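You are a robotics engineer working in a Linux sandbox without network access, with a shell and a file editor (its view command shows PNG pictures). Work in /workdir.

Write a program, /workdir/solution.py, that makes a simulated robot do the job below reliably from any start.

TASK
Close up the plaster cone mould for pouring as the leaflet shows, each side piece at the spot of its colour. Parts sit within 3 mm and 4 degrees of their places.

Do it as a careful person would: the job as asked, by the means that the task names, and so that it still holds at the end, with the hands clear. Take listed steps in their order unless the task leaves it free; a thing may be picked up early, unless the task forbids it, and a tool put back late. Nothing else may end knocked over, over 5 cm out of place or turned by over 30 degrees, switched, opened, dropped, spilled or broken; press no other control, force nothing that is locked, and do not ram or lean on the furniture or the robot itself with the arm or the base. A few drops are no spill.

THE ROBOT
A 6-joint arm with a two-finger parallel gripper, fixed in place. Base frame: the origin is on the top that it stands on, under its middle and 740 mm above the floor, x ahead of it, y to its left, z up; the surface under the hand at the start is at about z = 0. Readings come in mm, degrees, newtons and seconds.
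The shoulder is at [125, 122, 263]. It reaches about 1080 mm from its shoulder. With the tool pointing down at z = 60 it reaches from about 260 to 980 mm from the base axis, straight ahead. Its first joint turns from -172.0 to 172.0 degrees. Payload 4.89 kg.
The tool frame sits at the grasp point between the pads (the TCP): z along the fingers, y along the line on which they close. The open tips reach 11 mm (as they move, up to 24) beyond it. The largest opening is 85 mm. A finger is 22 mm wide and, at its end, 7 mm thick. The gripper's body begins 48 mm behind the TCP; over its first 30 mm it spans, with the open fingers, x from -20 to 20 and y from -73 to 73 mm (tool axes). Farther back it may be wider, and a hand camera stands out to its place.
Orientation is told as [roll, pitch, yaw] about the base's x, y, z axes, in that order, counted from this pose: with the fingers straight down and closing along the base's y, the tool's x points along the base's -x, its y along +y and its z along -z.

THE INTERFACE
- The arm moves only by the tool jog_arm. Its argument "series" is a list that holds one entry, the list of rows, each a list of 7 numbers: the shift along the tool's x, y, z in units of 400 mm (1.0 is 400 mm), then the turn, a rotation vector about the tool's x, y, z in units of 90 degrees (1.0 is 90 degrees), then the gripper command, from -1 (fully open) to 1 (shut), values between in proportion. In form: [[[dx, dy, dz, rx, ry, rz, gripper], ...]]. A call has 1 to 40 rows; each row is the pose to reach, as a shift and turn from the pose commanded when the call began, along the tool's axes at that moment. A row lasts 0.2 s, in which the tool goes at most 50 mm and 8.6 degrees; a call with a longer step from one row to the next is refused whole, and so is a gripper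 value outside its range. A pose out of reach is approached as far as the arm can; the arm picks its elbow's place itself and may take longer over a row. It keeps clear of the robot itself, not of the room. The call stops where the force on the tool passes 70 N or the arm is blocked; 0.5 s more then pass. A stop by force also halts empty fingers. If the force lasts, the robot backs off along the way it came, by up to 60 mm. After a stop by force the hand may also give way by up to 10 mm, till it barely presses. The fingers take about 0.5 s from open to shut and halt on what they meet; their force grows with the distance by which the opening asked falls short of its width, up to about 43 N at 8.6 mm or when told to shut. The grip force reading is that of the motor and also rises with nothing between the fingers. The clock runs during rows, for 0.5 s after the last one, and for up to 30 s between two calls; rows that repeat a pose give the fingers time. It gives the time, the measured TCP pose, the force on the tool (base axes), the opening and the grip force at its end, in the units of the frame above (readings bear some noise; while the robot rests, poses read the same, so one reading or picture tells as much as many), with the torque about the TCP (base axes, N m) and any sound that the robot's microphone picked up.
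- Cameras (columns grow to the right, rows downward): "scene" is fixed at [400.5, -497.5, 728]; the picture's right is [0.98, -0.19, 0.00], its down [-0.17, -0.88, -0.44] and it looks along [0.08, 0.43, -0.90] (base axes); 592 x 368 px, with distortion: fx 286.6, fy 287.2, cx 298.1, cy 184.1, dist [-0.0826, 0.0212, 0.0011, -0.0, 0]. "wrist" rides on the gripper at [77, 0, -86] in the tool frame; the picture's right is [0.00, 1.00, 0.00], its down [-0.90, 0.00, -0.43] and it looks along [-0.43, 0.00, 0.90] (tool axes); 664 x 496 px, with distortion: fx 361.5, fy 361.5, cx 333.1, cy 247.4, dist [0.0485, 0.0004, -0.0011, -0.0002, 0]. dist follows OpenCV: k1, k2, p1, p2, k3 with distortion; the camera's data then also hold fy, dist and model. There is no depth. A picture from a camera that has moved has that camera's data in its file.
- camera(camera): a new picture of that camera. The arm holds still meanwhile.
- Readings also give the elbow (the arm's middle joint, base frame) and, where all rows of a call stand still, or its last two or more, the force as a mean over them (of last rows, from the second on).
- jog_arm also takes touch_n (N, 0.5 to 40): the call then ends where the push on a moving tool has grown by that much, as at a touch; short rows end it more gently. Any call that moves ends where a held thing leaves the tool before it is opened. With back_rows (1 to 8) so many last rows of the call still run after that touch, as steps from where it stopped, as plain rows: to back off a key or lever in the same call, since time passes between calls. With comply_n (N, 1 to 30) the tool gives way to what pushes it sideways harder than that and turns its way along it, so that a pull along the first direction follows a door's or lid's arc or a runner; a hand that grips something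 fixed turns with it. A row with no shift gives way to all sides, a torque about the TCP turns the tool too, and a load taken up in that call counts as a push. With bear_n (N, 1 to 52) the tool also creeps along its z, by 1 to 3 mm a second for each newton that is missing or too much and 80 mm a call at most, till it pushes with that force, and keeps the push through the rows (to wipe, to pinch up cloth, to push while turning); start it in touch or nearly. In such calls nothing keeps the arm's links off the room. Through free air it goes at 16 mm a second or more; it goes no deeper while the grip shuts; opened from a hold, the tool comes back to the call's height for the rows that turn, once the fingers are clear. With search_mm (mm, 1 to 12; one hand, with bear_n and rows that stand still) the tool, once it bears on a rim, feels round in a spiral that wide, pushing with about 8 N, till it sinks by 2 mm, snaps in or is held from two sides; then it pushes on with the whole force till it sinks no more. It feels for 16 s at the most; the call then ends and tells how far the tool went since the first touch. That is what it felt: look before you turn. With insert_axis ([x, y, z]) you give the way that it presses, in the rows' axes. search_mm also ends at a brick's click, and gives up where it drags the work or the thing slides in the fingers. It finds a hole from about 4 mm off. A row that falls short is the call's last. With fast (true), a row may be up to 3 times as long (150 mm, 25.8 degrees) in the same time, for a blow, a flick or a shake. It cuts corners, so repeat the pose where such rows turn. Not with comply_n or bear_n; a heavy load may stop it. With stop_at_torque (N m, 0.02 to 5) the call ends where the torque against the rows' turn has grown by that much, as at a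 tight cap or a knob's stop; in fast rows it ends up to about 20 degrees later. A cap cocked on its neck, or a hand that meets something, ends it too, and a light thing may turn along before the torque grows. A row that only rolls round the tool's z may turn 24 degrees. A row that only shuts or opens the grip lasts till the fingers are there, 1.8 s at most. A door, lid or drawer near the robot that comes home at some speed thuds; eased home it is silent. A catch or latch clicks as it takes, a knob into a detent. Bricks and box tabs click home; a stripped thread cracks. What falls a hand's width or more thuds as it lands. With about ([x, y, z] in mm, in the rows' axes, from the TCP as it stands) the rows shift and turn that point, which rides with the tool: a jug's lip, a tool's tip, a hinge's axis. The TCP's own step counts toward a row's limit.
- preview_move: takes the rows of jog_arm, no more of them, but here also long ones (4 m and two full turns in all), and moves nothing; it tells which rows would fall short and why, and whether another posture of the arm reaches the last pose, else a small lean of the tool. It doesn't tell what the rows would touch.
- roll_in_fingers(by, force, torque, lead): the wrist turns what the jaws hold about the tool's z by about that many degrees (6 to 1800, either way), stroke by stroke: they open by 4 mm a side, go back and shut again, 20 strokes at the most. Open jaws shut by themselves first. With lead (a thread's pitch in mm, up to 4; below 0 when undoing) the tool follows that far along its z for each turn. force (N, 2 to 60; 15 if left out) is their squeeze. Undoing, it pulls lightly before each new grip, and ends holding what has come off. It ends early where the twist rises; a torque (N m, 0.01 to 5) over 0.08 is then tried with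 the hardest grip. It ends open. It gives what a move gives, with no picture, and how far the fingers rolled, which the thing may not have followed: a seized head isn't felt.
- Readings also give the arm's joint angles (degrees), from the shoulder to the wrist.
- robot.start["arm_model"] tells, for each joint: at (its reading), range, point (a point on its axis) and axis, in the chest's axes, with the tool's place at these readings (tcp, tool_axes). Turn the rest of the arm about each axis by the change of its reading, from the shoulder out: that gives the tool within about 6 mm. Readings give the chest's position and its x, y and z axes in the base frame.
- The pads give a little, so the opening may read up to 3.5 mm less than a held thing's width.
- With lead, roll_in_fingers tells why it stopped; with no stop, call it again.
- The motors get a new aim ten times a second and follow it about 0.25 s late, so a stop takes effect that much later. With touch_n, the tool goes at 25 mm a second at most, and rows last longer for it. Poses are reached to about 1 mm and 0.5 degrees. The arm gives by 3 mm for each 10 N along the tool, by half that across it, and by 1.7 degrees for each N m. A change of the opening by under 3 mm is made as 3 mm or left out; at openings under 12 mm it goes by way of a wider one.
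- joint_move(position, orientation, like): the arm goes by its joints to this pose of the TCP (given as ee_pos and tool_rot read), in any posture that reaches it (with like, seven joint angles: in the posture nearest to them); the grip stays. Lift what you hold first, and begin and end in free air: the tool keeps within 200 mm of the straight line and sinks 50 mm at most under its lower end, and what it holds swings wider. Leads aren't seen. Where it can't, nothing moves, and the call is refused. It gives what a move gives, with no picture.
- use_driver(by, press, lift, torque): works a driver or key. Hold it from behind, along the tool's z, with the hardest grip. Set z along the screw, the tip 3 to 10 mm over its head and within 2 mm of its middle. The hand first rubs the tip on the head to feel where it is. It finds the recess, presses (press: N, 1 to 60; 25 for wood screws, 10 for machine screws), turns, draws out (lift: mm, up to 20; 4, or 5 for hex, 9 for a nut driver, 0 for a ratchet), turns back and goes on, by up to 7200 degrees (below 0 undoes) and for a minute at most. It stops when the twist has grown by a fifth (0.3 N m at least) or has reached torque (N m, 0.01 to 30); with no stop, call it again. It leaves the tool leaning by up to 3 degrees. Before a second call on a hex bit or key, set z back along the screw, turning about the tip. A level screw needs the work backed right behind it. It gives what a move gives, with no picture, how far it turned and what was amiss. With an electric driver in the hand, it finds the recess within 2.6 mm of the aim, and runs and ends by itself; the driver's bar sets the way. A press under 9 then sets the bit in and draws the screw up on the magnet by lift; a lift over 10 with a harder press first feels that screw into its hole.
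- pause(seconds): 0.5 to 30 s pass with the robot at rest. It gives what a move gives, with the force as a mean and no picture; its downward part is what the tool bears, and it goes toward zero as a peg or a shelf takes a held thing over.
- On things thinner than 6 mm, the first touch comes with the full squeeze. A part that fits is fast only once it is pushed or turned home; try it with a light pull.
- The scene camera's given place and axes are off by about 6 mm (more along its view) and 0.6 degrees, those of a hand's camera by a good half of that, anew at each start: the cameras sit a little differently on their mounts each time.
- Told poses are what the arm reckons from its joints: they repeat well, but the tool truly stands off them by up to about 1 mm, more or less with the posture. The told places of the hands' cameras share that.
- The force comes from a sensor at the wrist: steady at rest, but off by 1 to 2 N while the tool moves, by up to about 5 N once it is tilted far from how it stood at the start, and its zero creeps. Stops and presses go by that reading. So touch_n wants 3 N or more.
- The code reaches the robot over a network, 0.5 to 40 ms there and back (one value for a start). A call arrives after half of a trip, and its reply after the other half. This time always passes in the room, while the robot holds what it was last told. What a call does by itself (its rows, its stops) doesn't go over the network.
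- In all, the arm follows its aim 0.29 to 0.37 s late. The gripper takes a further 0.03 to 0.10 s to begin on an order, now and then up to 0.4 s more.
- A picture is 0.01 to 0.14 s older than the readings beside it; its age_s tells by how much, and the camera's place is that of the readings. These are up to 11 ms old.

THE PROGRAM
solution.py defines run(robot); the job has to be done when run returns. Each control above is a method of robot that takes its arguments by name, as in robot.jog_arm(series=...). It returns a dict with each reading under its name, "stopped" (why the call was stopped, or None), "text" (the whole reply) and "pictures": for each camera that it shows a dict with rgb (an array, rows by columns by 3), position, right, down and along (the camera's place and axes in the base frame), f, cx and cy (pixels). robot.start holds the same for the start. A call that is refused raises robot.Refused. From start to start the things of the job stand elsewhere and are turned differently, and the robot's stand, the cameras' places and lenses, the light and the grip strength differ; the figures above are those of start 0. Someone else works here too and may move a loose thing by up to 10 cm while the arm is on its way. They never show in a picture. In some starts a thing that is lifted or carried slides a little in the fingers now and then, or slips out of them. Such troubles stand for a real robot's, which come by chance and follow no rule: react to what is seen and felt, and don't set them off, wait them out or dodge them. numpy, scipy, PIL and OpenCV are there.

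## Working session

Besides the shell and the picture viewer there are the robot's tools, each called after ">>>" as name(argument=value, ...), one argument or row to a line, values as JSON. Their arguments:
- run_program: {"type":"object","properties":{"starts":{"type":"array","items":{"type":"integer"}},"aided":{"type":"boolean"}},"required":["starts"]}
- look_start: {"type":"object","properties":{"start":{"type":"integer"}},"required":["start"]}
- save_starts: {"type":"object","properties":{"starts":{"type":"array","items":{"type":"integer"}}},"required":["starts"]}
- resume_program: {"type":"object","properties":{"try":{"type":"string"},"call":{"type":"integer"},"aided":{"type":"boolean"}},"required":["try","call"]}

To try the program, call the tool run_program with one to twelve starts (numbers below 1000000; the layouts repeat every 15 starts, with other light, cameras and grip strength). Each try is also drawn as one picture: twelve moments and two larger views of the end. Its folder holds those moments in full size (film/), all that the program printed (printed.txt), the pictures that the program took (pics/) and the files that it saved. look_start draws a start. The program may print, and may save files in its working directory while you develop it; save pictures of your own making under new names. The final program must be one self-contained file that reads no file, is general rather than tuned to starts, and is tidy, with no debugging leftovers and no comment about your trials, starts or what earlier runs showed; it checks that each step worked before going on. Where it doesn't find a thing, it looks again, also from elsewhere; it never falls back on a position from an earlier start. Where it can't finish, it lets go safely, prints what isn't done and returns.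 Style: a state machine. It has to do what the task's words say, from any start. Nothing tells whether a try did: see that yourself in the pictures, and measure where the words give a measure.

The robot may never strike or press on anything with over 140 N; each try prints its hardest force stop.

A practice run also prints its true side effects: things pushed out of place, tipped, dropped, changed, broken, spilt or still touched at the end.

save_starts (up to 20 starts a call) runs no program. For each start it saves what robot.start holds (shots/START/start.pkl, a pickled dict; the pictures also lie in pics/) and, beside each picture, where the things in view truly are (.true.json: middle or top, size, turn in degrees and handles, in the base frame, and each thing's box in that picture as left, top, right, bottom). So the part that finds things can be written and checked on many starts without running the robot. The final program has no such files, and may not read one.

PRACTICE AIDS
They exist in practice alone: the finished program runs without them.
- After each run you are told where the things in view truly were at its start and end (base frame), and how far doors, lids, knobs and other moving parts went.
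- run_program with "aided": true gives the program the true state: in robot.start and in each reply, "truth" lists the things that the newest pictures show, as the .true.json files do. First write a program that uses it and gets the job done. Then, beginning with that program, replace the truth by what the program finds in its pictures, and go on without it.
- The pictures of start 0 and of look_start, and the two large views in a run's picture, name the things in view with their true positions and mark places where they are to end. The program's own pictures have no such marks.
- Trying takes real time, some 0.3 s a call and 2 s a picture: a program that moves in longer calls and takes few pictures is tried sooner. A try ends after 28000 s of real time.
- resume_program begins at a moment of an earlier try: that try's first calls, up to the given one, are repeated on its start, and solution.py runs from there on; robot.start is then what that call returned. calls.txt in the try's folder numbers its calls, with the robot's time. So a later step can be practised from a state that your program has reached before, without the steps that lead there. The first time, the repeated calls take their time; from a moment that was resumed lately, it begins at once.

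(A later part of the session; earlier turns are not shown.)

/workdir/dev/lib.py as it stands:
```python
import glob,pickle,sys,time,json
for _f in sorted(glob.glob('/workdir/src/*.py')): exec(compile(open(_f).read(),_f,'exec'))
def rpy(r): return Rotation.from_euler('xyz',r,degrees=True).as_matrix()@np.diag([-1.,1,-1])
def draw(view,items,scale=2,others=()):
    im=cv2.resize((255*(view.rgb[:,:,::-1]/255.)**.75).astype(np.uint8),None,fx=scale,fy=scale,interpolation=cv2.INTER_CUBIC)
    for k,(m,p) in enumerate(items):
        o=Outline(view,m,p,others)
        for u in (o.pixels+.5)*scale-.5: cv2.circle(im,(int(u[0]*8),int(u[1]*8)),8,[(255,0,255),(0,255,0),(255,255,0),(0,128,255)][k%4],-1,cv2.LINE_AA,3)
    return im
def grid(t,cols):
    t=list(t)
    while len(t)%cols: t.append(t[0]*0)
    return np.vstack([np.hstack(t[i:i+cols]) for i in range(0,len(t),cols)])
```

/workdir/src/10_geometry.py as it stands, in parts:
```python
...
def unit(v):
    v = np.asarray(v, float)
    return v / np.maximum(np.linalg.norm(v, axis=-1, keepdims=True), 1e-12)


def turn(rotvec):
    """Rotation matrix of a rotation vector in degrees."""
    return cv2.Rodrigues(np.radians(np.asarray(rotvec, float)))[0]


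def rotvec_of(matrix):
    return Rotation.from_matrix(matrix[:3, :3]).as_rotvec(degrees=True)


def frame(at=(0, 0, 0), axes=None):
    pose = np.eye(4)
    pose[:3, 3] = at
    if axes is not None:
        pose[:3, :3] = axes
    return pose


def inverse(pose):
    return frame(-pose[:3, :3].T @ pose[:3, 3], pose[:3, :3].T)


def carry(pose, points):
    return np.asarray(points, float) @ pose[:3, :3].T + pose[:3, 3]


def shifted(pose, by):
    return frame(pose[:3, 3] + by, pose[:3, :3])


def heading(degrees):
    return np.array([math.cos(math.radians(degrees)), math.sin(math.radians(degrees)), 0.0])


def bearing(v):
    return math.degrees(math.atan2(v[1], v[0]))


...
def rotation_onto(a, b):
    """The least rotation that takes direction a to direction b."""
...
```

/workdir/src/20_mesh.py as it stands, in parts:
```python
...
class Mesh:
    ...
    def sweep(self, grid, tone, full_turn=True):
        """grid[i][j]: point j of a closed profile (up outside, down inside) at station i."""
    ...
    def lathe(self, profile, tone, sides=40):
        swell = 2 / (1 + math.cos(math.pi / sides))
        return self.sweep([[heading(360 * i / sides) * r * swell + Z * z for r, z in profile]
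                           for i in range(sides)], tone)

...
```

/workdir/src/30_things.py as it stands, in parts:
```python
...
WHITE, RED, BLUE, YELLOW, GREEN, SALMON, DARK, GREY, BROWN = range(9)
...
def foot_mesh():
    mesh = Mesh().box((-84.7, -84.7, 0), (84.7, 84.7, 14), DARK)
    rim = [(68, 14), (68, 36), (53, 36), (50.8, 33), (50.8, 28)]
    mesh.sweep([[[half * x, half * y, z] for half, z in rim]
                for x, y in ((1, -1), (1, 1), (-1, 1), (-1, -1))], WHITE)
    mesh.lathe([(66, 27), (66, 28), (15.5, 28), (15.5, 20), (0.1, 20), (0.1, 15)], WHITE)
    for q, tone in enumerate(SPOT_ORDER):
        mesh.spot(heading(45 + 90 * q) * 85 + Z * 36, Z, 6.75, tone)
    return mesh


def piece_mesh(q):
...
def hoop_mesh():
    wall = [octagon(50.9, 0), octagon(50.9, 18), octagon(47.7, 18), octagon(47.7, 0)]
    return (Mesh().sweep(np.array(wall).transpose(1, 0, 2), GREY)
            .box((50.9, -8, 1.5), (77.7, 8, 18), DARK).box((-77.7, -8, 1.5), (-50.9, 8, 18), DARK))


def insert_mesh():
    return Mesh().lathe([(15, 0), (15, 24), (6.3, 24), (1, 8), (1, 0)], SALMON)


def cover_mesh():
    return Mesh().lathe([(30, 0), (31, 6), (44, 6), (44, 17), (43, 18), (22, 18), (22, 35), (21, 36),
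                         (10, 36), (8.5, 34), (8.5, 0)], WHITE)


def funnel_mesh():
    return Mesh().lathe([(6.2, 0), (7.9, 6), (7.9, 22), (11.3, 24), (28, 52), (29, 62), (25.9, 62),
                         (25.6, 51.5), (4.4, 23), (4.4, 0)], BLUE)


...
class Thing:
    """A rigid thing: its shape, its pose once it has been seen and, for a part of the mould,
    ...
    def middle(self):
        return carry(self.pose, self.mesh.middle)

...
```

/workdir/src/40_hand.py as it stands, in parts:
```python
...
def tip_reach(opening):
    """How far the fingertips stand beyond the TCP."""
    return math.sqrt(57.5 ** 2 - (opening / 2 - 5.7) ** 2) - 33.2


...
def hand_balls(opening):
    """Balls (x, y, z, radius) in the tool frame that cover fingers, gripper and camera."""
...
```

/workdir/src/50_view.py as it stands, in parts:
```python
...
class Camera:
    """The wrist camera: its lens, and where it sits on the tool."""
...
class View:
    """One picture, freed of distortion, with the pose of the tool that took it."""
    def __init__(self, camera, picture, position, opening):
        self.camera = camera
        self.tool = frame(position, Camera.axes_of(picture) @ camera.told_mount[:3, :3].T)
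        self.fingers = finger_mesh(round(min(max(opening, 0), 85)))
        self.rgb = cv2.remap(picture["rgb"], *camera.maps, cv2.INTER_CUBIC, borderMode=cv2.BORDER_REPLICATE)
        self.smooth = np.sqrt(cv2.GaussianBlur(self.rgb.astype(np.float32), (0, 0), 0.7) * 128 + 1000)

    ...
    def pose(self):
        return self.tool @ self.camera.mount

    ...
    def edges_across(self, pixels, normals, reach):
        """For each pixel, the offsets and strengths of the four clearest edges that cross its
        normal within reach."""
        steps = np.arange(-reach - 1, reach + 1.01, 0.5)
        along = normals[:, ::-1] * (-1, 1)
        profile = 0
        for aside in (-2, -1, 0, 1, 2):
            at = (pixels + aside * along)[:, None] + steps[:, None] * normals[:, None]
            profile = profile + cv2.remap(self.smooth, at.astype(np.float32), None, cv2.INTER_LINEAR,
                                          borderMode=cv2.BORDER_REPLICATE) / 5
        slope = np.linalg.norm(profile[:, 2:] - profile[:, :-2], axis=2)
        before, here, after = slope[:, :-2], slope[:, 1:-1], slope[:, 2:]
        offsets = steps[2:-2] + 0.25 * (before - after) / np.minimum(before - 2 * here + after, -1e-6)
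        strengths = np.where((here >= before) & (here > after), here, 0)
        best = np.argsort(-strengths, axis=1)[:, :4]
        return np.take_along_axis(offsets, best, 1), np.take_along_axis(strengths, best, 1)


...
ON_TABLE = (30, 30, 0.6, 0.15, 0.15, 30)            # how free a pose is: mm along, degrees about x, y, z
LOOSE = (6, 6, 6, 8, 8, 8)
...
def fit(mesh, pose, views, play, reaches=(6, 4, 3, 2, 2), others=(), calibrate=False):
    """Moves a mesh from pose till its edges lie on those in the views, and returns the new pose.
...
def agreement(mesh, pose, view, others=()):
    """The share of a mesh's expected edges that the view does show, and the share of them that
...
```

View /workdir/dev/img/z.png

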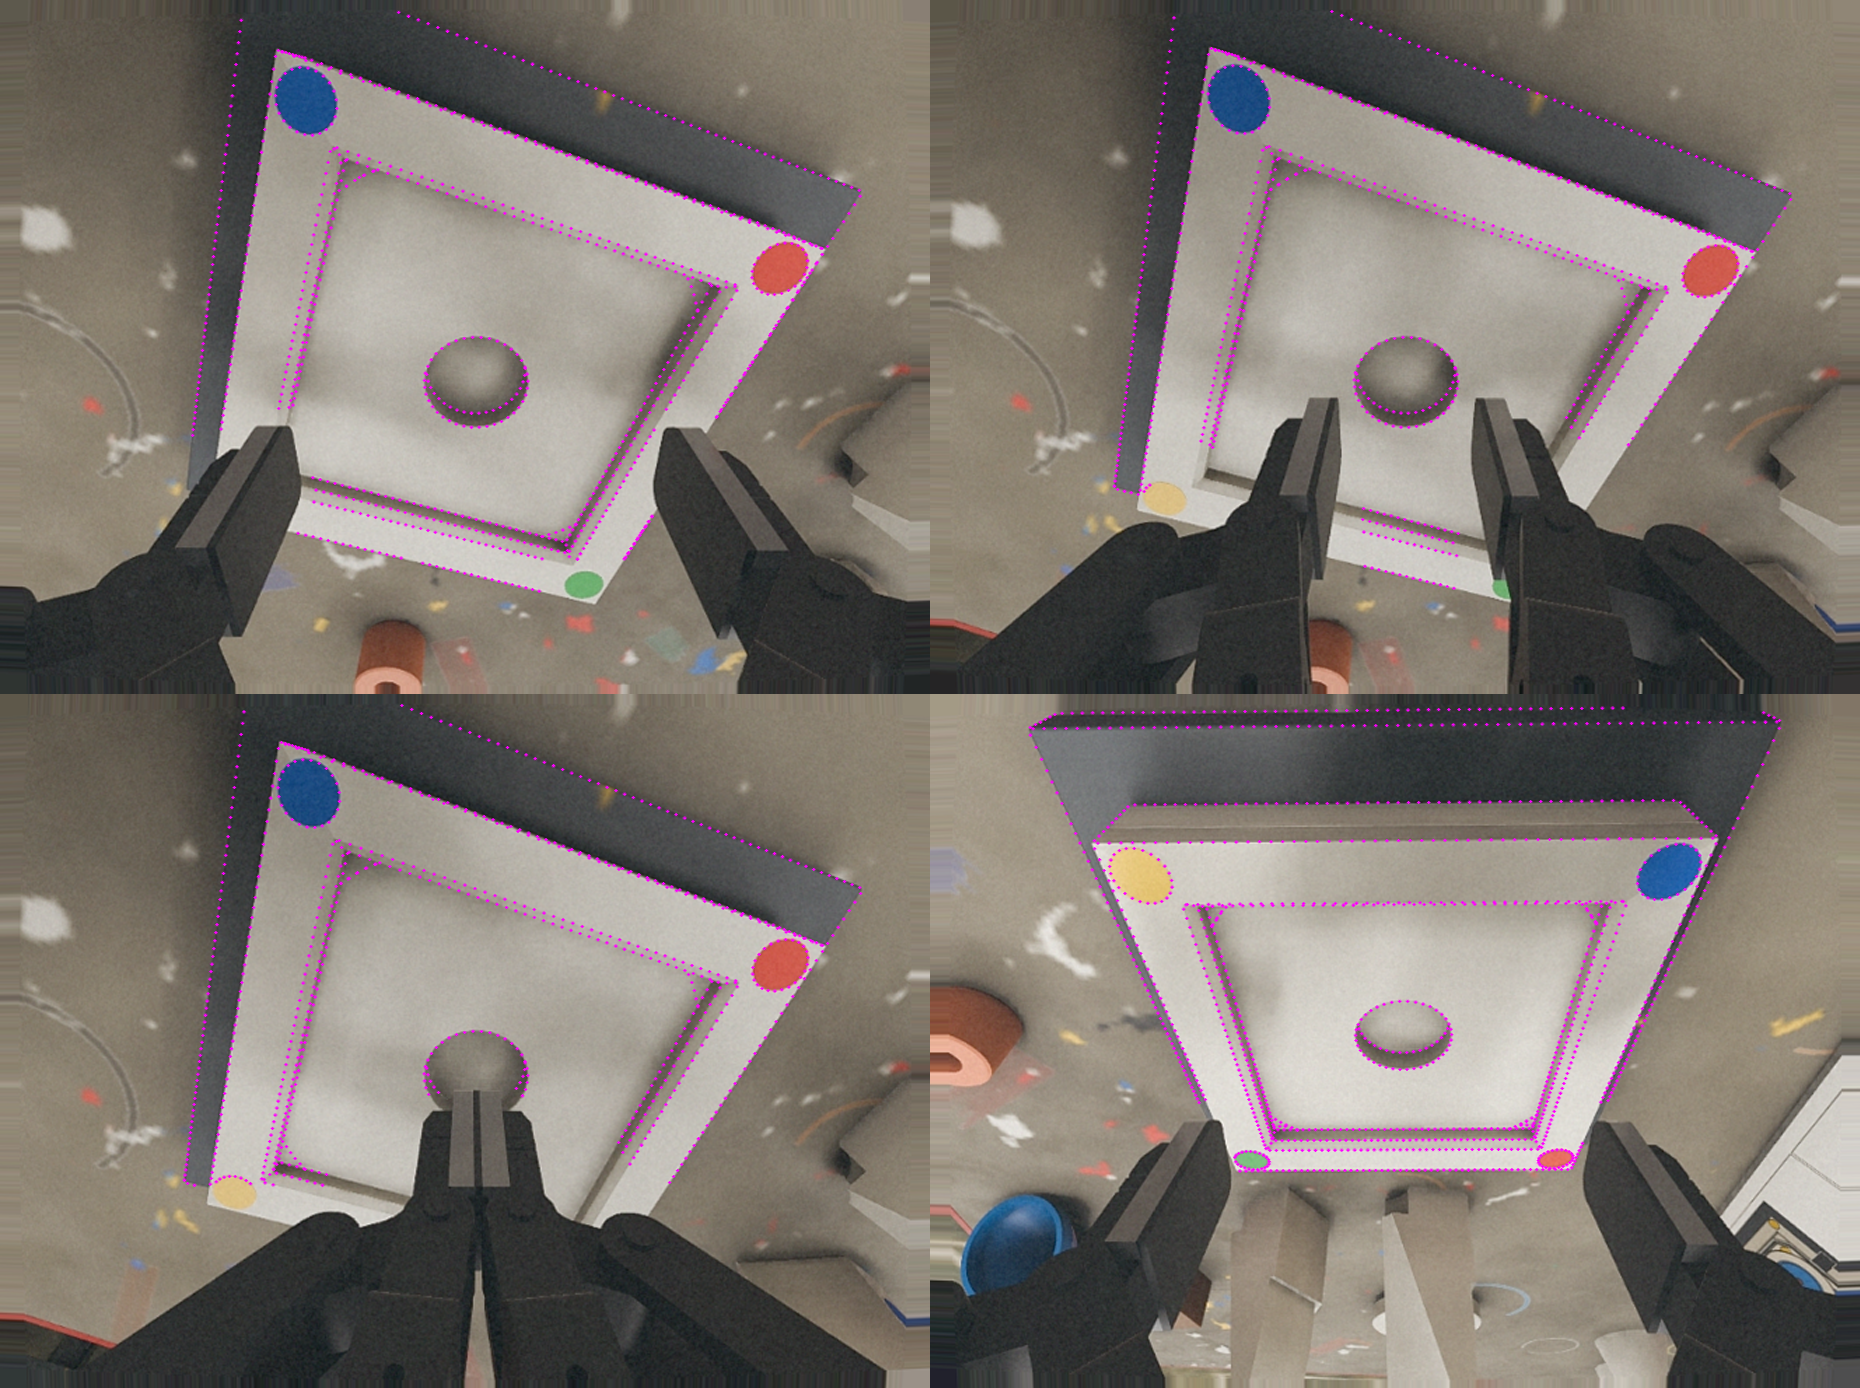

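```bash
cd /workdir && python - <<'E'
s=open('src/30_things.py').read()
s=s.replace("""    mesh.lathe([(66, 27), (66, 28), (15.5, 28), (15.5, 20), (0.1, 20), (0.1, 15)], WHITE)
""","""    mesh.sweep([[ray * r + Z * z for r, z in ((60 / abs(ray).max(), 27), (60 / abs(ray).max(), 28),
                                              (15.52, 28), (15.52, 20), (0.1, 20), (0.1, 15))]
                for ray in map(heading, range(0, 360, 9))], WHITE)
""")
open('src/30_things.py','w').write(s)
s=open('src/50_view.py').read()
s=s.replace("self.smooth = np.sqrt(cv2.GaussianBlur(self.rgb.astype(np.float32), (0, 0), 0.7) * 128 + 1000)","self.smooth = cv2.GaussianBlur(self.rgb.astype(np.float32), (0, 0), 0.7)")
s=s.replace("""        before, here, after =""","""        slope *= np.sqrt(64 / (profile.mean(axis=(1, 2))[:, None] + 8))
        before, here, after =""")
open('src/50_view.py','w').write(s)
E
cat > src/70_arm.py <<'E'
# ---------------------------------------------------------------- the arm

UPPER_ARM, FOREARM, SIDE_STEP, WRIST_LINK, HAND_LENGTH = 425.0, 392.0, 127.0, 100.0, 242.0
POSTURE_LIMITS = np.array([(-110, 150), (150, 1000), (-200, 800), (-40, 70), (-52, 52), (-171, 171)]).T
TOOL_DOWN = np.diag([-1.0, 1.0, -1.0])


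class Halted(Exception):
    """A move ended before its goal, or there is no clear way to it."""


def straight(start, goal, spacing=8.0):
    """Poses on the straight line between two poses, without the first."""
    shift, spin = goal[:3, 3] - start[:3, 3], rotvec_of(goal @ inverse(start))
    n = math.ceil(max(np.linalg.norm(shift) / spacing, np.linalg.norm(spin) / spacing * 4, 1))
    return [frame(start[:3, 3] + shift * k / n, turn(spin * k / n) @ start[:3, :3]) for k in range(1, n + 1)]


class Arm:
    """Kinematics and moves. A posture is the swing of the first joint, the wrist's reach and
    height from the shoulder, and the hand's pitch, sideways tilt and roll."""

    def __init__(self, robot):
        self.robot = robot
        self.shoulder = np.add(robot.start["chest position"], robot.start["arm_model"]["point"][0])
        self.read(robot.start)
        self.asked_opening = FULL_OPENING
        self.camera = Camera(robot.start["pictures"]["wrist"], self.tool)

    def read(self, reply):
        axes = Rotation.from_euler("xyz", reply["tool_rot"], degrees=True).as_matrix() @ TOOL_DOWN
        self.tool = frame(reply["ee_pos"], axes)
        self.opening = reply["grip_width"]
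        self.force = np.array(reply.get("mean force", reply["wrist_force"]))
        self.stopped = reply["stopped"]

    def look(self):
        picture = self.robot.camera(camera="wrist")["pictures"]["wrist"]
        return View(self.camera, picture, self.tool[:3, 3], self.opening)

    def posture_of(self, tool):
        x, _, z = tool[:3, :3].T
        wrist = tool[:3, 3] - HAND_LENGTH * z - self.shoulder
        swing = bearing(wrist) - math.degrees(math.asin(SIDE_STEP / max(math.hypot(*wrist[:2]), SIDE_STEP)))
        out, left = heading(swing), heading(swing + 90)
        link = unit(np.cross(z, left))
        angles = (math.atan2(link[2], link @ out), math.asin(np.clip(z @ left, -1, 1)),
                  math.atan2(np.cross(x, link) @ z, -link @ x))
        return np.array([swing, wrist @ out, wrist[2], *np.degrees(angles)])

    def tool_at(self, posture):
        swing, reach, height, pitch, tilt, roll = posture
        axes = turn(Z * swing) @ turn(-Y * pitch) @ turn(X * tilt) @ TOOL_DOWN @ turn(Z * roll)
        wrist = self.shoulder + heading(swing) * reach + heading(swing + 90) * SIDE_STEP + Z * height
        return frame(wrist + HAND_LENGTH * axes[:, 2], axes)

    def balls(self, tool, opening):
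        """Balls (x, y, z, radius) that cover the arm and the hand, or None if out of reach."""
        posture = self.posture_of(tool)
        swing, reach, height, pitch = posture[:4]
        out, left = heading(swing), heading(swing + 90)
        wrist = out * reach + Z * height - WRIST_LINK * (turn(-left * pitch) @ out)
        span = np.linalg.norm(wrist)
        if (posture < POSTURE_LIMITS[0]).any() or (posture > POSTURE_LIMITS[1]).any() or not 200 < span < 810:
            return None
        rise = math.acos((UPPER_ARM ** 2 + span ** 2 - FOREARM ** 2) / (2 * UPPER_ARM * span))
        elbow = turn(-left * math.degrees(rise)) @ wrist * UPPER_ARM / span
        links = [(left * 145, 70), (wrist + left * 30, 62), (wrist + left * SIDE_STEP, 62)]
        for part in np.arange(1, 9) / 8:
            links += [(elbow * part + left * 138, 60), (wrist + (elbow - wrist) * part, 52)]
        hand = hand_balls(opening)
        return np.vstack([np.c_[carry(tool, hand[:, :3]), hand[:, 3]],
                          [[*(self.shoulder + middle), radius] for middle, radius in links]])

    def swept(self, start, goal):
        """Poses between two poses, even in posture, without the first."""
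        first, last = self.posture_of(start), self.posture_of(goal)
        change = np.abs(last - first)
        way = math.radians(change[0]) * (max(first[1], last[1]) + 150) + change[1] + change[2]
        n = math.ceil(max(way / 8, (change[0] + change[3:].sum()) / 2, 1))
        return [self.tool_at(first + (last - first) * k / n) for k in range(1, n + 1)]

    def follow(self, path, pace=42.0, rest=0, **options):
        """Runs along closely spaced poses, by pace mm a row at most, and rests for some rows at
        the end. Tells whether it got there."""
        path = list(path)
        while path:
            here, rows, last, ahead = inverse(self.tool), [], np.zeros(6), np.zeros(6)
            while path and len(rows) < 38 - rest and np.linalg.norm(ahead[3:]) < 150:
                step = here @ path.pop(0)
                row = np.r_[step[:3, 3], rotvec_of(step)]
                if np.linalg.norm((row - last)[:3]) > pace or np.linalg.norm((row - last)[3:]) > 8.3:
                    rows, last = rows + [ahead], ahead
                ahead = row
            rows += [ahead] * (1 if path else 1 + rest)
            grip = 1 - 2 * self.asked_opening / FULL_OPENING
            series = [[*(row[:3] / 400).tolist(), *(row[3:] / 90).tolist(), grip] for row in rows]
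            self.read(self.robot.jog_arm(series=[series], **options))
            if self.stopped:
                return False
        return True

    def go(self, goal, pace=42.0, rest=0):
        if not self.follow(straight(self.tool, goal, min(pace / 2, 8)), pace, rest):
            raise Halted(self.stopped)

    def feel(self, goal, touch, pace=4.0):
        """Goes straight towards goal till it touches something; tells whether it got there."""
        return self.follow(straight(self.tool, goal, pace / 2), pace, touch_n=touch)

    def settle(self, goal, within=0.3, tries=3):
        """Goes to goal, and then corrects what the joints' friction leaves over."""
        self.go(goal, 20)
        for _ in range(tries):
            if np.linalg.norm((goal - self.tool)[:2, 3]) > within:
                self.go(goal, 20)

    def set_fingers(self, opening):
        self.asked_opening = float(np.clip(opening, 0, FULL_OPENING))
        self.follow([self.tool], rest=2)


E
cat > dev/job1.py <<'E'
import pickle
NAMES={'foot':'mould foot','insert':'mould tip insert','red':'red spotted mould piece','blue':'blue spotted mould piece','yellow':'yellow spotted mould piece','green':'green spotted mould piece','hoop':'mould hoop','cover':'mould cover','funnel':'pouring funnel','leaflet':'leaflet'}
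class Grip:
    def __init__(self, tips, closing, approach, width, opening, squeeze=0):
        closing, approach = unit(closing), unit(approach)
        self.tool = frame(tips - approach * tip_reach(width), np.array([np.cross(closing, approach), closing, approach]).T)
        self.width, self.opening, self.squeeze = width, opening, squeeze
def desc(d): return f'{d[:3,3].round(2)} {rotvec_of(d).round(2)}'
def run(robot):
    np.set_printoptions(suppress=True,linewidth=200)
    truth={}; shots=[]
    class W:
        start=robot.start
        def jog_arm(s,**k):
            r=robot.jog_arm(**k); s.t=r['t']
            if r['stopped'] or 'reach' in r['text']: print('   !!',r['stopped'],'|',r['text'][-200:].replace('\n',' ; '))
            s.last=r; return r
        def camera(s,**k):
            r=robot.camera(**k)
            for t in r.get('truth',[]): truth[t['name']]=t
            shots.append(dict(pic=r['pictures']['wrist'],ee=arm.tool[:3,3].copy(),w=arm.opening,truth=r.get('truth'),tag=s.tag)); return r
    w=W(); w.tag=''; arm=Arm(w)
    for t in robot.start['truth']: truth[t['name']]=t
    T={'foot':Thing('foot',foot_mesh(),360,0),'insert':Thing('insert',insert_mesh(),0,20),'hoop':Thing('hoop',hoop_mesh(),180,78),'cover':Thing('cover',cover_mesh(),0,117),'funnel':Thing('funnel',funnel_mesh(),0,130)}
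    for q,n in enumerate(('red','blue','yellow','green')): T[n]=Thing(n,piece_mesh(q),360,28)
    def from_truth(n):
        t=truth[NAMES[n]]; R=turn(Z*t['yaw']); m=T[n].mesh.middle; return frame(np.array(t['centre'])-R@m,R)
    for n in T: T[n].pose=from_truth(n)
    def travel(goal,h=260):
        up=shifted(arm.tool,Z*max(0,h-arm.tool[2,3])); over=shifted(goal,Z*max(0,h-goal[2,3]))
        assert arm.follow(straight(arm.tool,up)+arm.swept(up,over)+straight(over,goal)); arm.go(goal)
    foot=T['foot']; c=foot.pose[:3,3]
    def viewpose(target,dist,az,el):
        al=heading(az)*math.cos(math.radians(el))-Z*math.sin(math.radians(el)); right=heading(az+90)
        return frame(target-al*dist,np.array([right,np.cross(al,right),al]).T)@inverse(arm.camera.mount)
    V=[]
    sw=arm.posture_of(frame(c+Z*200,TOOL_DOWN))[0]
    for az,el,d in ((-135,70,290),(-45,60,260),(45,75,330),(135,62,270)):
        travel(viewpose(c+Z*30+heading(sw+az)*25,d,sw+az,el),200); V.append(arm.look())
    foot.pose=fit(foot.mesh,foot.pose,V,ON_TABLE,(12,10,8,6,4,3,2,2),calibrate=True)
    print('mount',desc(inverse(arm.camera.told_mount)@arm.camera.mount),'foot',desc(foot.pose),[agreement(foot.mesh,foot.pose,v) for v in V])
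    seated=[]
    try:
      for n in ('insert','red','blue','yellow','green','hoop','cover','funnel'):
        p=T[n]; w.tag=n; print('=====',n,w.t)
        out=np.zeros(3)
        if n in('red','blue','yellow','green'):
            out=heading(45+90*['red','blue','yellow','green'].index(n)); lean=LEAN[n]
            ap=turn(np.cross(Z,out)*-lean)@-Z; cl=turn(np.cross(Z,out)*-lean)@out
            grips=[Grip(out*39.4+Z*69,s*cl,ap,34,52) for s in (1,-1)]
        elif n=='hoop': grips=[Grip(s*X*66+Z*4,-s*Y*-1,turn(s*Y*8)@-Z,16,36) for s in (1,-1)]
        else:
            z,wd,op,sq={'insert':(11,30,48,0),'cover':(21,44,62,0),'funnel':(46,58,76,54)}[n]
            grips=[Grip(Z*z,heading(a),-Z,wd,op,sq) for a in range(0,360,30)]
        best=None
        for g in grips:
            for a in (range(0,360,p.period or 15)):
                seat=p.seat@frame(axes=turn(Z*a))
                A=arm.posture_of(p.pose@g.tool); B=arm.posture_of(foot.pose@seat@g.tool)
                cost=max(abs(A[5]),abs(B[5]))+.2*abs(A[5]-B[5])
                if best is None or cost<best[0]: best=(cost,g,seat)
        _,g,seat=best
        top=p.corners[:,2].max(); depth=top-(g.tool[2,3]-tip_reach(g.width))
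        arm.asked_opening=g.opening
        others=[t for t in T.values() if t is not p]
        for h in (depth+70,depth+10):
            (travel if h>depth+20 else arm.go)(shifted(p.pose@g.tool,Z*h)); v=arm.look()
            old=p.pose; p.pose=fit(p.mesh,from_truth(n) if h>depth+20 else p.pose,[v],ON_TABLE,(8,6,4,3,2,2),others)
            print(' seen',(p.middle-carry(old,p.mesh.middle)).round(2),rotvec_of(p.pose@inverse(old)).round(2),np.round(agreement(p.mesh,p.pose,v,others),2),truth[NAMES[n]]['centre'],p.middle.round(1))
        ok=arm.feel(p.pose@g.tool,6,8); arm.settle(p.pose@g.tool,.5,1); print(' down',ok,desc(inverse(p.pose@g.tool)@arm.tool),arm.force)
        arm.set_fingers(g.squeeze); print(' shut',arm.opening,w.last['grip_force'],arm.force)
        hold=inverse(arm.tool)@p.pose
        def inhand(tag):
            nonlocal hold
            v=arm.look(); old=v.tool@hold; p.pose=fit(p.mesh,old,[v],LOOSE,(10,8,6,4,3,2,2)); hold=inverse(v.tool)@p.pose
            print(' ',tag,(p.middle-carry(old,p.mesh.middle)).round(2),rotvec_of(p.pose@inverse(old)).round(2),np.round(agreement(p.mesh,p.pose,v),2),arm.opening,arm.force,truth[NAMES[n]]['centre'],truth[NAMES[n]]['tilt'],p.middle.round(1)); return v
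        inhand('gripped')
        arm.go(shifted(arm.tool,Z*30),15,2); inhand('lifted')
        def at(o,z):
            goal=foot.pose@shifted(seat,out*o+Z*z)
            if not p.period: goal=frame(goal[:3,3],rotation_onto(p.pose[:3,2],goal[:3,2])@p.pose[:3,:3]) if near else goal
            return goal@inverse(hold)
        stages={'insert':[(0,50),(0,11)],'hoop':[(0,80),(0,48)],'cover':[(0,40),(0,10)],'funnel':[(0,55),(0,27)]}.get(n,[(25,60),(5,11)])
        near=False
        travel(at(*stages[0]),300)
        for i,s in enumerate(stages):
            if i: arm.go(at(*s),20)
            v=inhand(f'hover{i}'); old=foot.pose; near=True
            foot.pose=fit(foot.mesh,foot.pose,[v],(3,3,1.5,.1,.1,1),(6,4,3,2,2),seated+[p])
            print('  foot',(foot.pose-old)[:3,3].round(2),rotvec_of(foot.pose@inverse(old)).round(2),np.round(agreement(foot.mesh,foot.pose,v,seated+[p]),2))
        z=stages[-1][1]
        arm.settle(at(.3,z)); print('  settled',desc(inverse(foot.pose@seat)@arm.tool@hold),arm.force)
        ok=arm.feel(at(.3,-3),6,3); print('  felt',ok,desc(inverse(foot.pose@seat)@arm.tool@hold),arm.force)
        inhand('seated'); print('  now',desc(inverse(foot.pose@seat)@p.pose))
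        arm.set_fingers(g.width+12); v=inhand('open'); print('  now',desc(inverse(foot.pose@seat)@p.pose))
        arm.go(shifted(arm.tool,Z*(depth+25)),15); arm.set_fingers(85); v=arm.look()
        p.pose=fit(p.mesh,p.pose,[v],(3,3,3,2,2,3),(6,4,3,2,2),seated); print('  end',desc(inverse(foot.pose@seat)@p.pose),np.round(agreement(p.mesh,p.pose,v,seated),2))
        seated.append(p)
      arm.go(shifted(arm.tool,Z*100))
    finally:
        pickle.dump(shots,open('shots.pkl','wb'))
LEAN={'red':0,'blue':10,'yellow':0,'green':10}
E
cat src/*.py dev/job1.py > solution.py
cat > dev/t8.py <<'E'
from lib import *
class R: start=pickle.load(open('/workdir/shots/1/start.pkl','rb'))
a=Arm(R); print(a.posture_of(a.tool),R.start['joint angles'])
for _ in range(3):
    p=np.random.uniform([-90,300,0,-30,-40,-170],[90,700,300,50,40,170]); print(np.abs(a.posture_of(a.tool_at(p))-p).max())
print(a.balls(a.tool,85)[-19:].round(),R.start['elbow'])
E
cd dev && python t8.py
```

```text
[ -1.40678219 487.22894003 331.           0.           0.
  -1.30678219] [-2.2, 0.7, 0.0, 103.2, 103.8, 90.0, -2.1]
1.1368683772161603e-13
5.684341886080802e-14
5.684341886080802e-14
[[ 63. 145. 263.  70.]
 [448.  21. 594.  62.]
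 [450. 118. 594.  62.]
 [ 64. 138. 316.  60.]
 [399.  -8. 606.  52.]
 [ 65. 138. 369.  60.]
 [352.  -7. 617.  52.]
 [ 66. 138. 422.  60.]
 [304.  -6. 629.  52.]
 [ 67. 138. 475.  60.]
 [257.  -5. 641.  52.]
 [ 67. 138. 528.  60.]
 [209.  -4. 653.  52.]
 [ 68. 138. 582.  60.]
 [162.  -2. 664.  52.]
 [ 69. 138. 635.  60.]
 [114.  -1. 676.  52.]
 [ 70. 138. 688.  60.]
 [ 67.  -0. 688.  52.]] [64.9, 7.0, 688.1]
```

>>> run_program(
  starts=[1],
  aided=true,
)

```text
start 1: the program crashed; ended at 125 s after 103 calls; force stops 0; side effects: none; picture: runs/010_start1/film.png
truly, at the start (base frame, mm): mould foot middle [532.0, 31.0, 18.0], turned -60.0 degrees; mould tip insert middle [759.0, 230.0, 12.0], turned 133.0 degrees; red spotted mould piece middle [355.0, -22.0, 48.0], turned 95.0 degrees; blue spotted mould piece middle [715.0, 102.0, 48.0], turned 80.0 degrees; yellow spotted mould piece middle [572.0, 258.0, 48.0], turned 122.0 degrees; green spotted mould piece middle [523.0, -179.0, 48.0], turned 72.0 degrees; mould hoop middle [301.0, -191.0, 9.0], turned 4.0 degrees; mould cover middle [714.0, 331.0, 18.0], turned 6.0 degrees; pouring funnel middle [844.0, 194.0, 31.0], turned 180.0 degrees; leaflet middle [385.0, 317.0, 133.0], turned 38.0 degrees; drilled block middle [805.0, 155.0, 16.0], turned 64.0 degrees
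truly, at the end (base frame, mm): mould foot middle [532.0, 31.0, 18.0], turned -60.0 degrees; red spotted mould piece middle [560.0, 21.0, 76.0], turned -61.0 degrees; blue spotted mould piece middle [537.0, 63.0, 76.0], turned -60.0 degrees; yellow spotted mould piece middle [661.0, 248.0, 25.0], turned 83.0 degrees; green spotted mould piece middle [523.0, -179.0, 48.0], turned 72.0 degrees; mould hoop middle [301.0, -191.0, 9.0], turned 4.0 degrees; mould cover middle [714.0, 331.0, 18.0], turned 6.0 degrees; pouring funnel middle [844.0, 194.0, 31.0], turned 180.0 degrees; leaflet middle [385.0, 317.0, 133.0], turned 38.0 degrees; drilled block middle [805.0, 155.0, 16.0], turned 64.0 degrees
.86 0.79] 31.3 [-0.3  0.4 -1.9] [538.0, 69.0, 86.0] 0 [538.4  69.2  85.9]
  foot [ 0.02  0.15 -0.31] [-0.03 -0.02  0.03] [0.86 0.62]
  settled [ 0.34  0.69 11.18] [ 0.13 -0.15  0.2 ] [-0.2  0.3 -2. ]
   !! stopped in row 5: the force on the tool changed by as much as was asked; the commanded pose now lies on the row's line, as far along as the tool got | [[1.0, 0.0, 0.0], [0.0, 1.0, 0.0], [0.0, 0.0, 1.0]] ; stopped in row 5: the force on the tool changed by as much as was asked; the commanded pose now lies on the row's line, as far along as the tool got
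  felt False [-0.1  -0.91  0.65] [-0.15 -0.01  0.1 ] [-0.2  0.2 -1.9]
  seated [ 0.11  0.03 -0.44] [0.26 0.12 0.08] [0.78 0.79] 31.3 [-0.2  0.2 -1.9] [537.0, 63.0, 76.0] 0 [536.7  63.1  75.2]
  now [-0.37 -0.78  0.06] [-0.15  0.33  0.17]
  open [-0.18 -0.07 -0.15] [ 0.09 -0.34  0.37] [0.8  0.94] 45.7 [ 0.07  0.13 -0.28] [537.0, 63.0, 76.0] 0 [536.6  63.   75.1]
  now [-0.14 -0.45 -0.06] [0.18 0.24 0.55]
  end [ 0.09 -0.33 -0.37] [0.07 0.24 0.55] [0.82 1.  ]
===== yellow 111.5
 seen [ 0.65 -0.13 -0.27] [ 0.02 -0.09 -0.46] [0.84 1.  ] [572.0, 258.0, 48.0] [572.6 257.9  47.7]
 seen [-0.36  0.13 -0.47] [ 0.03 -0.07 -0.01] [0.82 1.  ] [572.0, 258.0, 48.0] [572.3 258.   47.3]
 down True [ 0.36 -0.28 -0.41] [-0.04 -0.01  0.13] [-0.4  0.2  0.1]
 shut 33.1 44.4 [-0.92  0.33  1.57]
  gripped [-0.63 -0.21  0.15] [ 0.07 -0.04  0.4 ] [0.8  0.79] 33.1 [-0.92  0.33  1.57] [572.0, 258.0, 48.0] 0 [571.7 257.8  47.4]
  lifted [ 0.   -0.03  0.01] [-0.05 -0.01  0.03] [0.83 0.79] 33.1 [-0.51  0.16 -1.98] [572.0, 259.0, 77.0] 0 [571.9 258.3  76.9]
   !! stopped in row 5: the held thing left the tool; the commanded pose is now the measured one | 0, -110.0] ; chest position: [-0.1, 0.1, 262.9] ; chest axes: [[1.0, 0.0, 0.0], [0.0, 1.0, 0.0], [0.0, 0.0, 1.0]] ; stopped in row 5: the held thing left the tool; the commanded pose is now the measured one
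Traceback (most recent call last):
  File "solution.py", line 687, in run
    travel(at(*stages[0]),300)
    ~~~~~~^^^^^^^^^^^^^^^^^^^^
  File "solution.py", line 633, in travel
    assert arm.follow(straight(arm.tool,up)+arm.swept(up,over)+straight(over,goal)); arm.go(goal)
           ~~~~~~~~~~^^^^^^^^^^^^^^^^^^^^^^^^^^^^^^^^^^^^^^^^^^^^^^^^^^^^^^^^^^^^^^
AssertionError
```

```bash
cd /workdir && cut -c1-220 runs/010_start1/printed.txt | sed 's/ | .*//' ; cat > dev/ov.py <<'E'
import sys,pickle,cv2,numpy as np
S=pickle.load(open(sys.argv[1]+'/shots.pkl','rb')); idx=[int(a) for a in sys.argv[2:]]; print(len(S))
t=[]
for i in idx:
    im=(255*(S[i]['pic']['rgb'][:,:,::-1]/255.)**.75).astype(np.uint8); cv2.putText(im,f"{i} {S[i]['tag']}",(5,20),0,.6,(0,255,255),2); t.append(im)
c=3 if len(t)>4 else 2
while len(t)%c: t.append(t[0]*0)
cv2.imwrite('/workdir/dev/img/z.png',np.vstack([np.hstack(t[i:i+c]) for i in range(0,len(t),c)]))
E
python dev/ov.py runs/010_start1 5 9 12 14 16 18 27 30 34
```

```text
mount [1.36 4.24 2.53] [-0.27  0.01  0.21] foot [532.69  31.24   0.12] [ -0.01   0.04 -60.48] [(0.8703102571881004, 1.0), (0.8630392945080652, 1.0), (0.8678755795451238, 1.0), (0.8214163249420073, 1.0)]
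===== insert 18.6
 seen [-0.24  0.38 -0.14] [-0.01  0.    7.15] [0.73 1.  ] [759.0, 230.0, 12.0] [758.8 230.4  11.9]
 seen [-0.17 -0.31 -0.15] [-0.    0.   -5.63] [0.72 1.  ] [759.0, 230.0, 12.0] [758.6 230.1  11.7]
 down True [-0.01  0.03  0.85] [0.09 0.19 0.21] [-0.5  0.3  0.5]
 shut 29.5 44.1 [-0.29  0.17  0.44]
  gripped [ 2.52  0.67 -3.24] [-0.3   0.55  0.03] [0.73 0.79] 29.5 [-0.29  0.17  0.44] [759.0, 230.0, 12.0] 0 [761.1 230.8   8.5]
  lifted [ 0.33  0.2  -0.78] [ 0.11  0.26 -0.01] [0.7 0.8] 29.5 [ 0.01  0.11 -0.59] [758.0, 230.0, 42.0] 0 [761.3 231.3  37.7]
  hover0 [-0.12 -0.12 -1.19] [-0.07  0.25 -0.03] [0.8  0.82] 29.5 [-0.4  0.5  0.3] [529.0, 32.0, 85.0] 1 [532.1  30.8  80.1]
  foot [-0.35 -0.08 -0.33] [-0.    0.03  0.  ] [0.86 0.74]
  hover1 [-0.02 -0.07 -0.08] [-0.11  0.14  0.06] [0.74 0.81] 29.5 [-0.3  0.7  0.1] [530.0, 32.0, 47.0] 1 [533.   31.   43.2]
  foot [0.1  0.06 0.12] [-0.01 -0.05 -0.01] [0.9 0.7]
  settled [-0.18 -0.34 11.48] [ 0.04  0.17 -0.24] [ 0.  -0.1 -0.1]
   !! stopped in row 5: the force on the tool changed by as much as was asked; the commanded pose now lies on the row's line, as far along as the tool got
  felt False [ 0.08 -0.51  3.98] [ 0.04  0.17 -0.24] [-0.3  0.2  0.9]
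  seated [-0.22  0.17  0.29] [ 0.5   0.36 -0.17] [0.74 0.81] 29.5 [-0.3  0.2  0.9] [530.0, 32.0, 40.0] 1 [532.7  31.7  36.2]
  now [ 0.47 -0.31  4.27] [ 0.25 -0.46 -0.47]
  open [ 3.16 -1.33 -8.91] [-0.3   0.42 -0.19] [0.61 1.  ] 42.1 [-0.26  0.32  0.44] [533.0, 31.0, 32.0] 0 [535.9  30.3  27.2]
  now [-1.66 -2.93 -4.74] [ 0.73 -0.26 -0.67]
  end [-1.34 -2.31 -4.97] [ 1.04  0.25 -0.69] [0.72 1.  ]
===== red 48.8
 seen [-0.18 -0.06 -0.54] [0.04 0.   0.13] [0.85 1.  ] [355.0, -22.0, 48.0] [354.8 -22.1  47.5]
 seen [ 0.16 -0.01 -0.3 ] [0.01 0.02 0.  ] [0.8 1. ] [355.0, -22.0, 48.0] [355.  -22.1  47.2]
 down True [-0.14  0.17 -0.21] [-0.05  0.32 -0.17] [-0.4  0.4  0.8]
 shut 33.5 44.5 [-0.97  0.52  2.37]
  gripped [-0.53  0.14 -0.03] [-0.04  0.25  0.04] [0.86 0.77] 33.5 [-0.97  0.52  2.37] [355.0, -22.0, 48.0] 0 [354.5 -21.9  47.1]
  lifted [-0.   -0.02  0.03] [-0.02  0.02 -0.01] [0.83 0.77] 33.5 [-0.48  0.05 -2.81] [355.0, -22.0, 78.0] 0 [354.7 -22.8  77.4]
  hover0 [ 1.19 -0.49 -2.3 ] [-1.06 -3.98  0.14] [0.83 0.77] 32.8 [ 0.   0.3 -2.5] [585.0, 14.0, 134.0] 4 [585.2  13.6 133.4]
  foot [ 0.21 -0.23 -0.07] [ 0.01 -0.04 -0.01] [0.86 0.67]
  hover1 [0.01 0.07 0.1 ] [ 0.    0.04 -0.03] [0.9  0.77] 32.8 [-0.1  0.4 -2. ] [566.0, 20.0, 87.0] 0 [566.   19.9  86.4]
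  foot [0.09 0.2  0.09] [-0.01  0.02  0.  ] [0.85 0.65]
  settled [-0.48  0.62 11.16] [ 0.04  0.17 -0.39] [ 0.   0.2 -2.1]
   !! stopped in row 5: the force on the tool changed by as much as was asked; the commanded pose now lies on the row's line, as far along as the tool got
  felt False [-0.44  0.37 -0.44] [0.04 0.17 0.11] [-0.4 -0.1 -2.2]
  seated [ 0.05 -0.01 -0.03] [ 0.01 -0.1   0.03] [0.84 0.77] 32.8 [-0.4 -0.1 -2.2] [560.0, 21.0, 76.0] 0 [560.6  21.5  74.9]
  now [-0.52  0.69 -0.54] [0.26 0.21 0.09]
  open [-0.02  0.06 -0.13] [-0.07 -0.17 -0.02] [0.83 0.85] 46.4 [-0.27 -0.18 -0.2 ] [560.0, 21.0, 76.0] 0 [560.6  21.5  74.9]
  now [-0.47  0.81 -0.67] [0.37 0.07 0.07]
  end [-0.12  0.19 -0.45] [-0.03 -0.05 -0.08] [0.83 0.99]
===== blue 77.8
 seen [ 0.32 -0.4  -0.19] [ 0.02 -0.02  0.25] [0.76 1.  ] [715.0, 102.0, 48.0] [715.3 101.6  47.8]
 seen [-0.26 -0.27 -0.31] [ 0.01 -0.03 -0.01] [0.82 1.  ] [715.0, 102.0, 48.0] [715.1 101.3  47.5]
 down True [-0.09 -0.27 -0.08] [ 0.14 -0.37  0.38] [-0.5 -0.2  0.1]
 shut 33.5 44.5 [-0.19  0.27  4.82]
  gripped [0.65 0.02 0.66] [-1.88  2.38 -0.54] [0.81 0.84] 33.5 [-0.19  0.27  4.82] [715.0, 102.0, 49.0] 3 [715.8 101.4  48.2]
  lifted [-1.55 -1.09 -2.51] [-3.03  4.13 -0.11] [0.77 0.84] 32.4 [-0.21  0.17 -2.71] [713.0, 100.0, 73.0] 9 [713.  100.   72.7]
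  hover0 [ 0.42  1.59 -1.75] [ 4.09 -1.28  0.04] [0.86 0.84] 31.3 [-0.6  0.  -1.8] [545.0, 88.0, 134.0] 4 [544.6  88.2 133.6]
  foot [-0.06 -0.12 -0.13] [-0.03 -0.01 -0.02] [0.85 0.59]
  hover1 [ 0.1   0.03 -0.01] [ 0.04 -0.17  0.08] [0.86 0.79] 31.3 [-0.3  0.4 -1.9] [538.0, 69.0, 86.0] 0 [538.4  69.2  85.9]
  foot [ 0.02  0.15 -0.31] [-0.03 -0.02  0.03] [0.86 0.62]
  settled [ 0.34  0.69 11.18] [ 0.13 -0.15  0.2 ] [-0.2  0.3 -2. ]
   !! stopped in row 5: the force on the tool changed by as much as was asked; the commanded pose now lies on the row's line, as far along as the tool got
  felt False [-0.1  -0.91  0.65] [-0.15 -0.01  0.1 ] [-0.2  0.2 -1.9]
  seated [ 0.11  0.03 -0.44] [0.26 0.12 0.08] [0.78 0.79] 31.3 [-0.2  0.2 -1.9] [537.0, 63.0, 76.0] 0 [536.7  63.1  75.2]
  now [-0.37 -0.78  0.06] [-0.15  0.33  0.17]
  open [-0.18 -0.07 -0.15] [ 0.09 -0.34  0.37] [0.8  0.94] 45.7 [ 0.07  0.13 -0.28] [537.0, 63.0, 76.0] 0 [536.6  63.   75.1]
  now [-0.14 -0.45 -0.06] [0.18 0.24 0.55]
  end [ 0.09 -0.33 -0.37] [0.07 0.24 0.55] [0.82 1.  ]
===== yellow 111.5
 seen [ 0.65 -0.13 -0.27] [ 0.02 -0.09 -0.46] [0.84 1.  ] [572.0, 258.0, 48.0] [572.6 257.9  47.7]
 seen [-0.36  0.13 -0.47] [ 0.03 -0.07 -0.01] [0.82 1.  ] [572.0, 258.0, 48.0] [572.3 258.   47.3]
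 down True [ 0.36 -0.28 -0.41] [-0.04 -0.01  0.13] [-0.4  0.2  0.1]
 shut 33.1 44.4 [-0.92  0.33  1.57]
  gripped [-0.63 -0.21  0.15] [ 0.07 -0.04  0.4 ] [0.8  0.79] 33.1 [-0.92  0.33  1.57] [572.0, 258.0, 48.0] 0 [571.7 257.8  47.4]
  lifted [ 0.   -0.03  0.01] [-0.05 -0.01  0.03] [0.83 0.79] 33.1 [-0.51  0.16 -1.98] [572.0, 259.0, 77.0] 0 [571.9 258.3  76.9]
   !! stopped in row 5: the held thing left the tool; the commanded pose is now the measured one
Traceback (most recent call last):
  File "solution.py", line 687, in run
    travel(at(*stages[0]),300)
    ~~~~~~^^^^^^^^^^^^^^^^^^^^
  File "solution.py", line 633, in travel
    assert arm.follow(straight(arm.tool,up)+arm.swept(up,over)+straight(over,goal)); arm.go(goal)
           ~~~~~~~~~~^^^^^^^^^^^^^^^^^^^^^^^^^^^^^^^^^^^^^^^^^^^^^^^^^^^^^^^^^^^^^^
AssertionError
35
```

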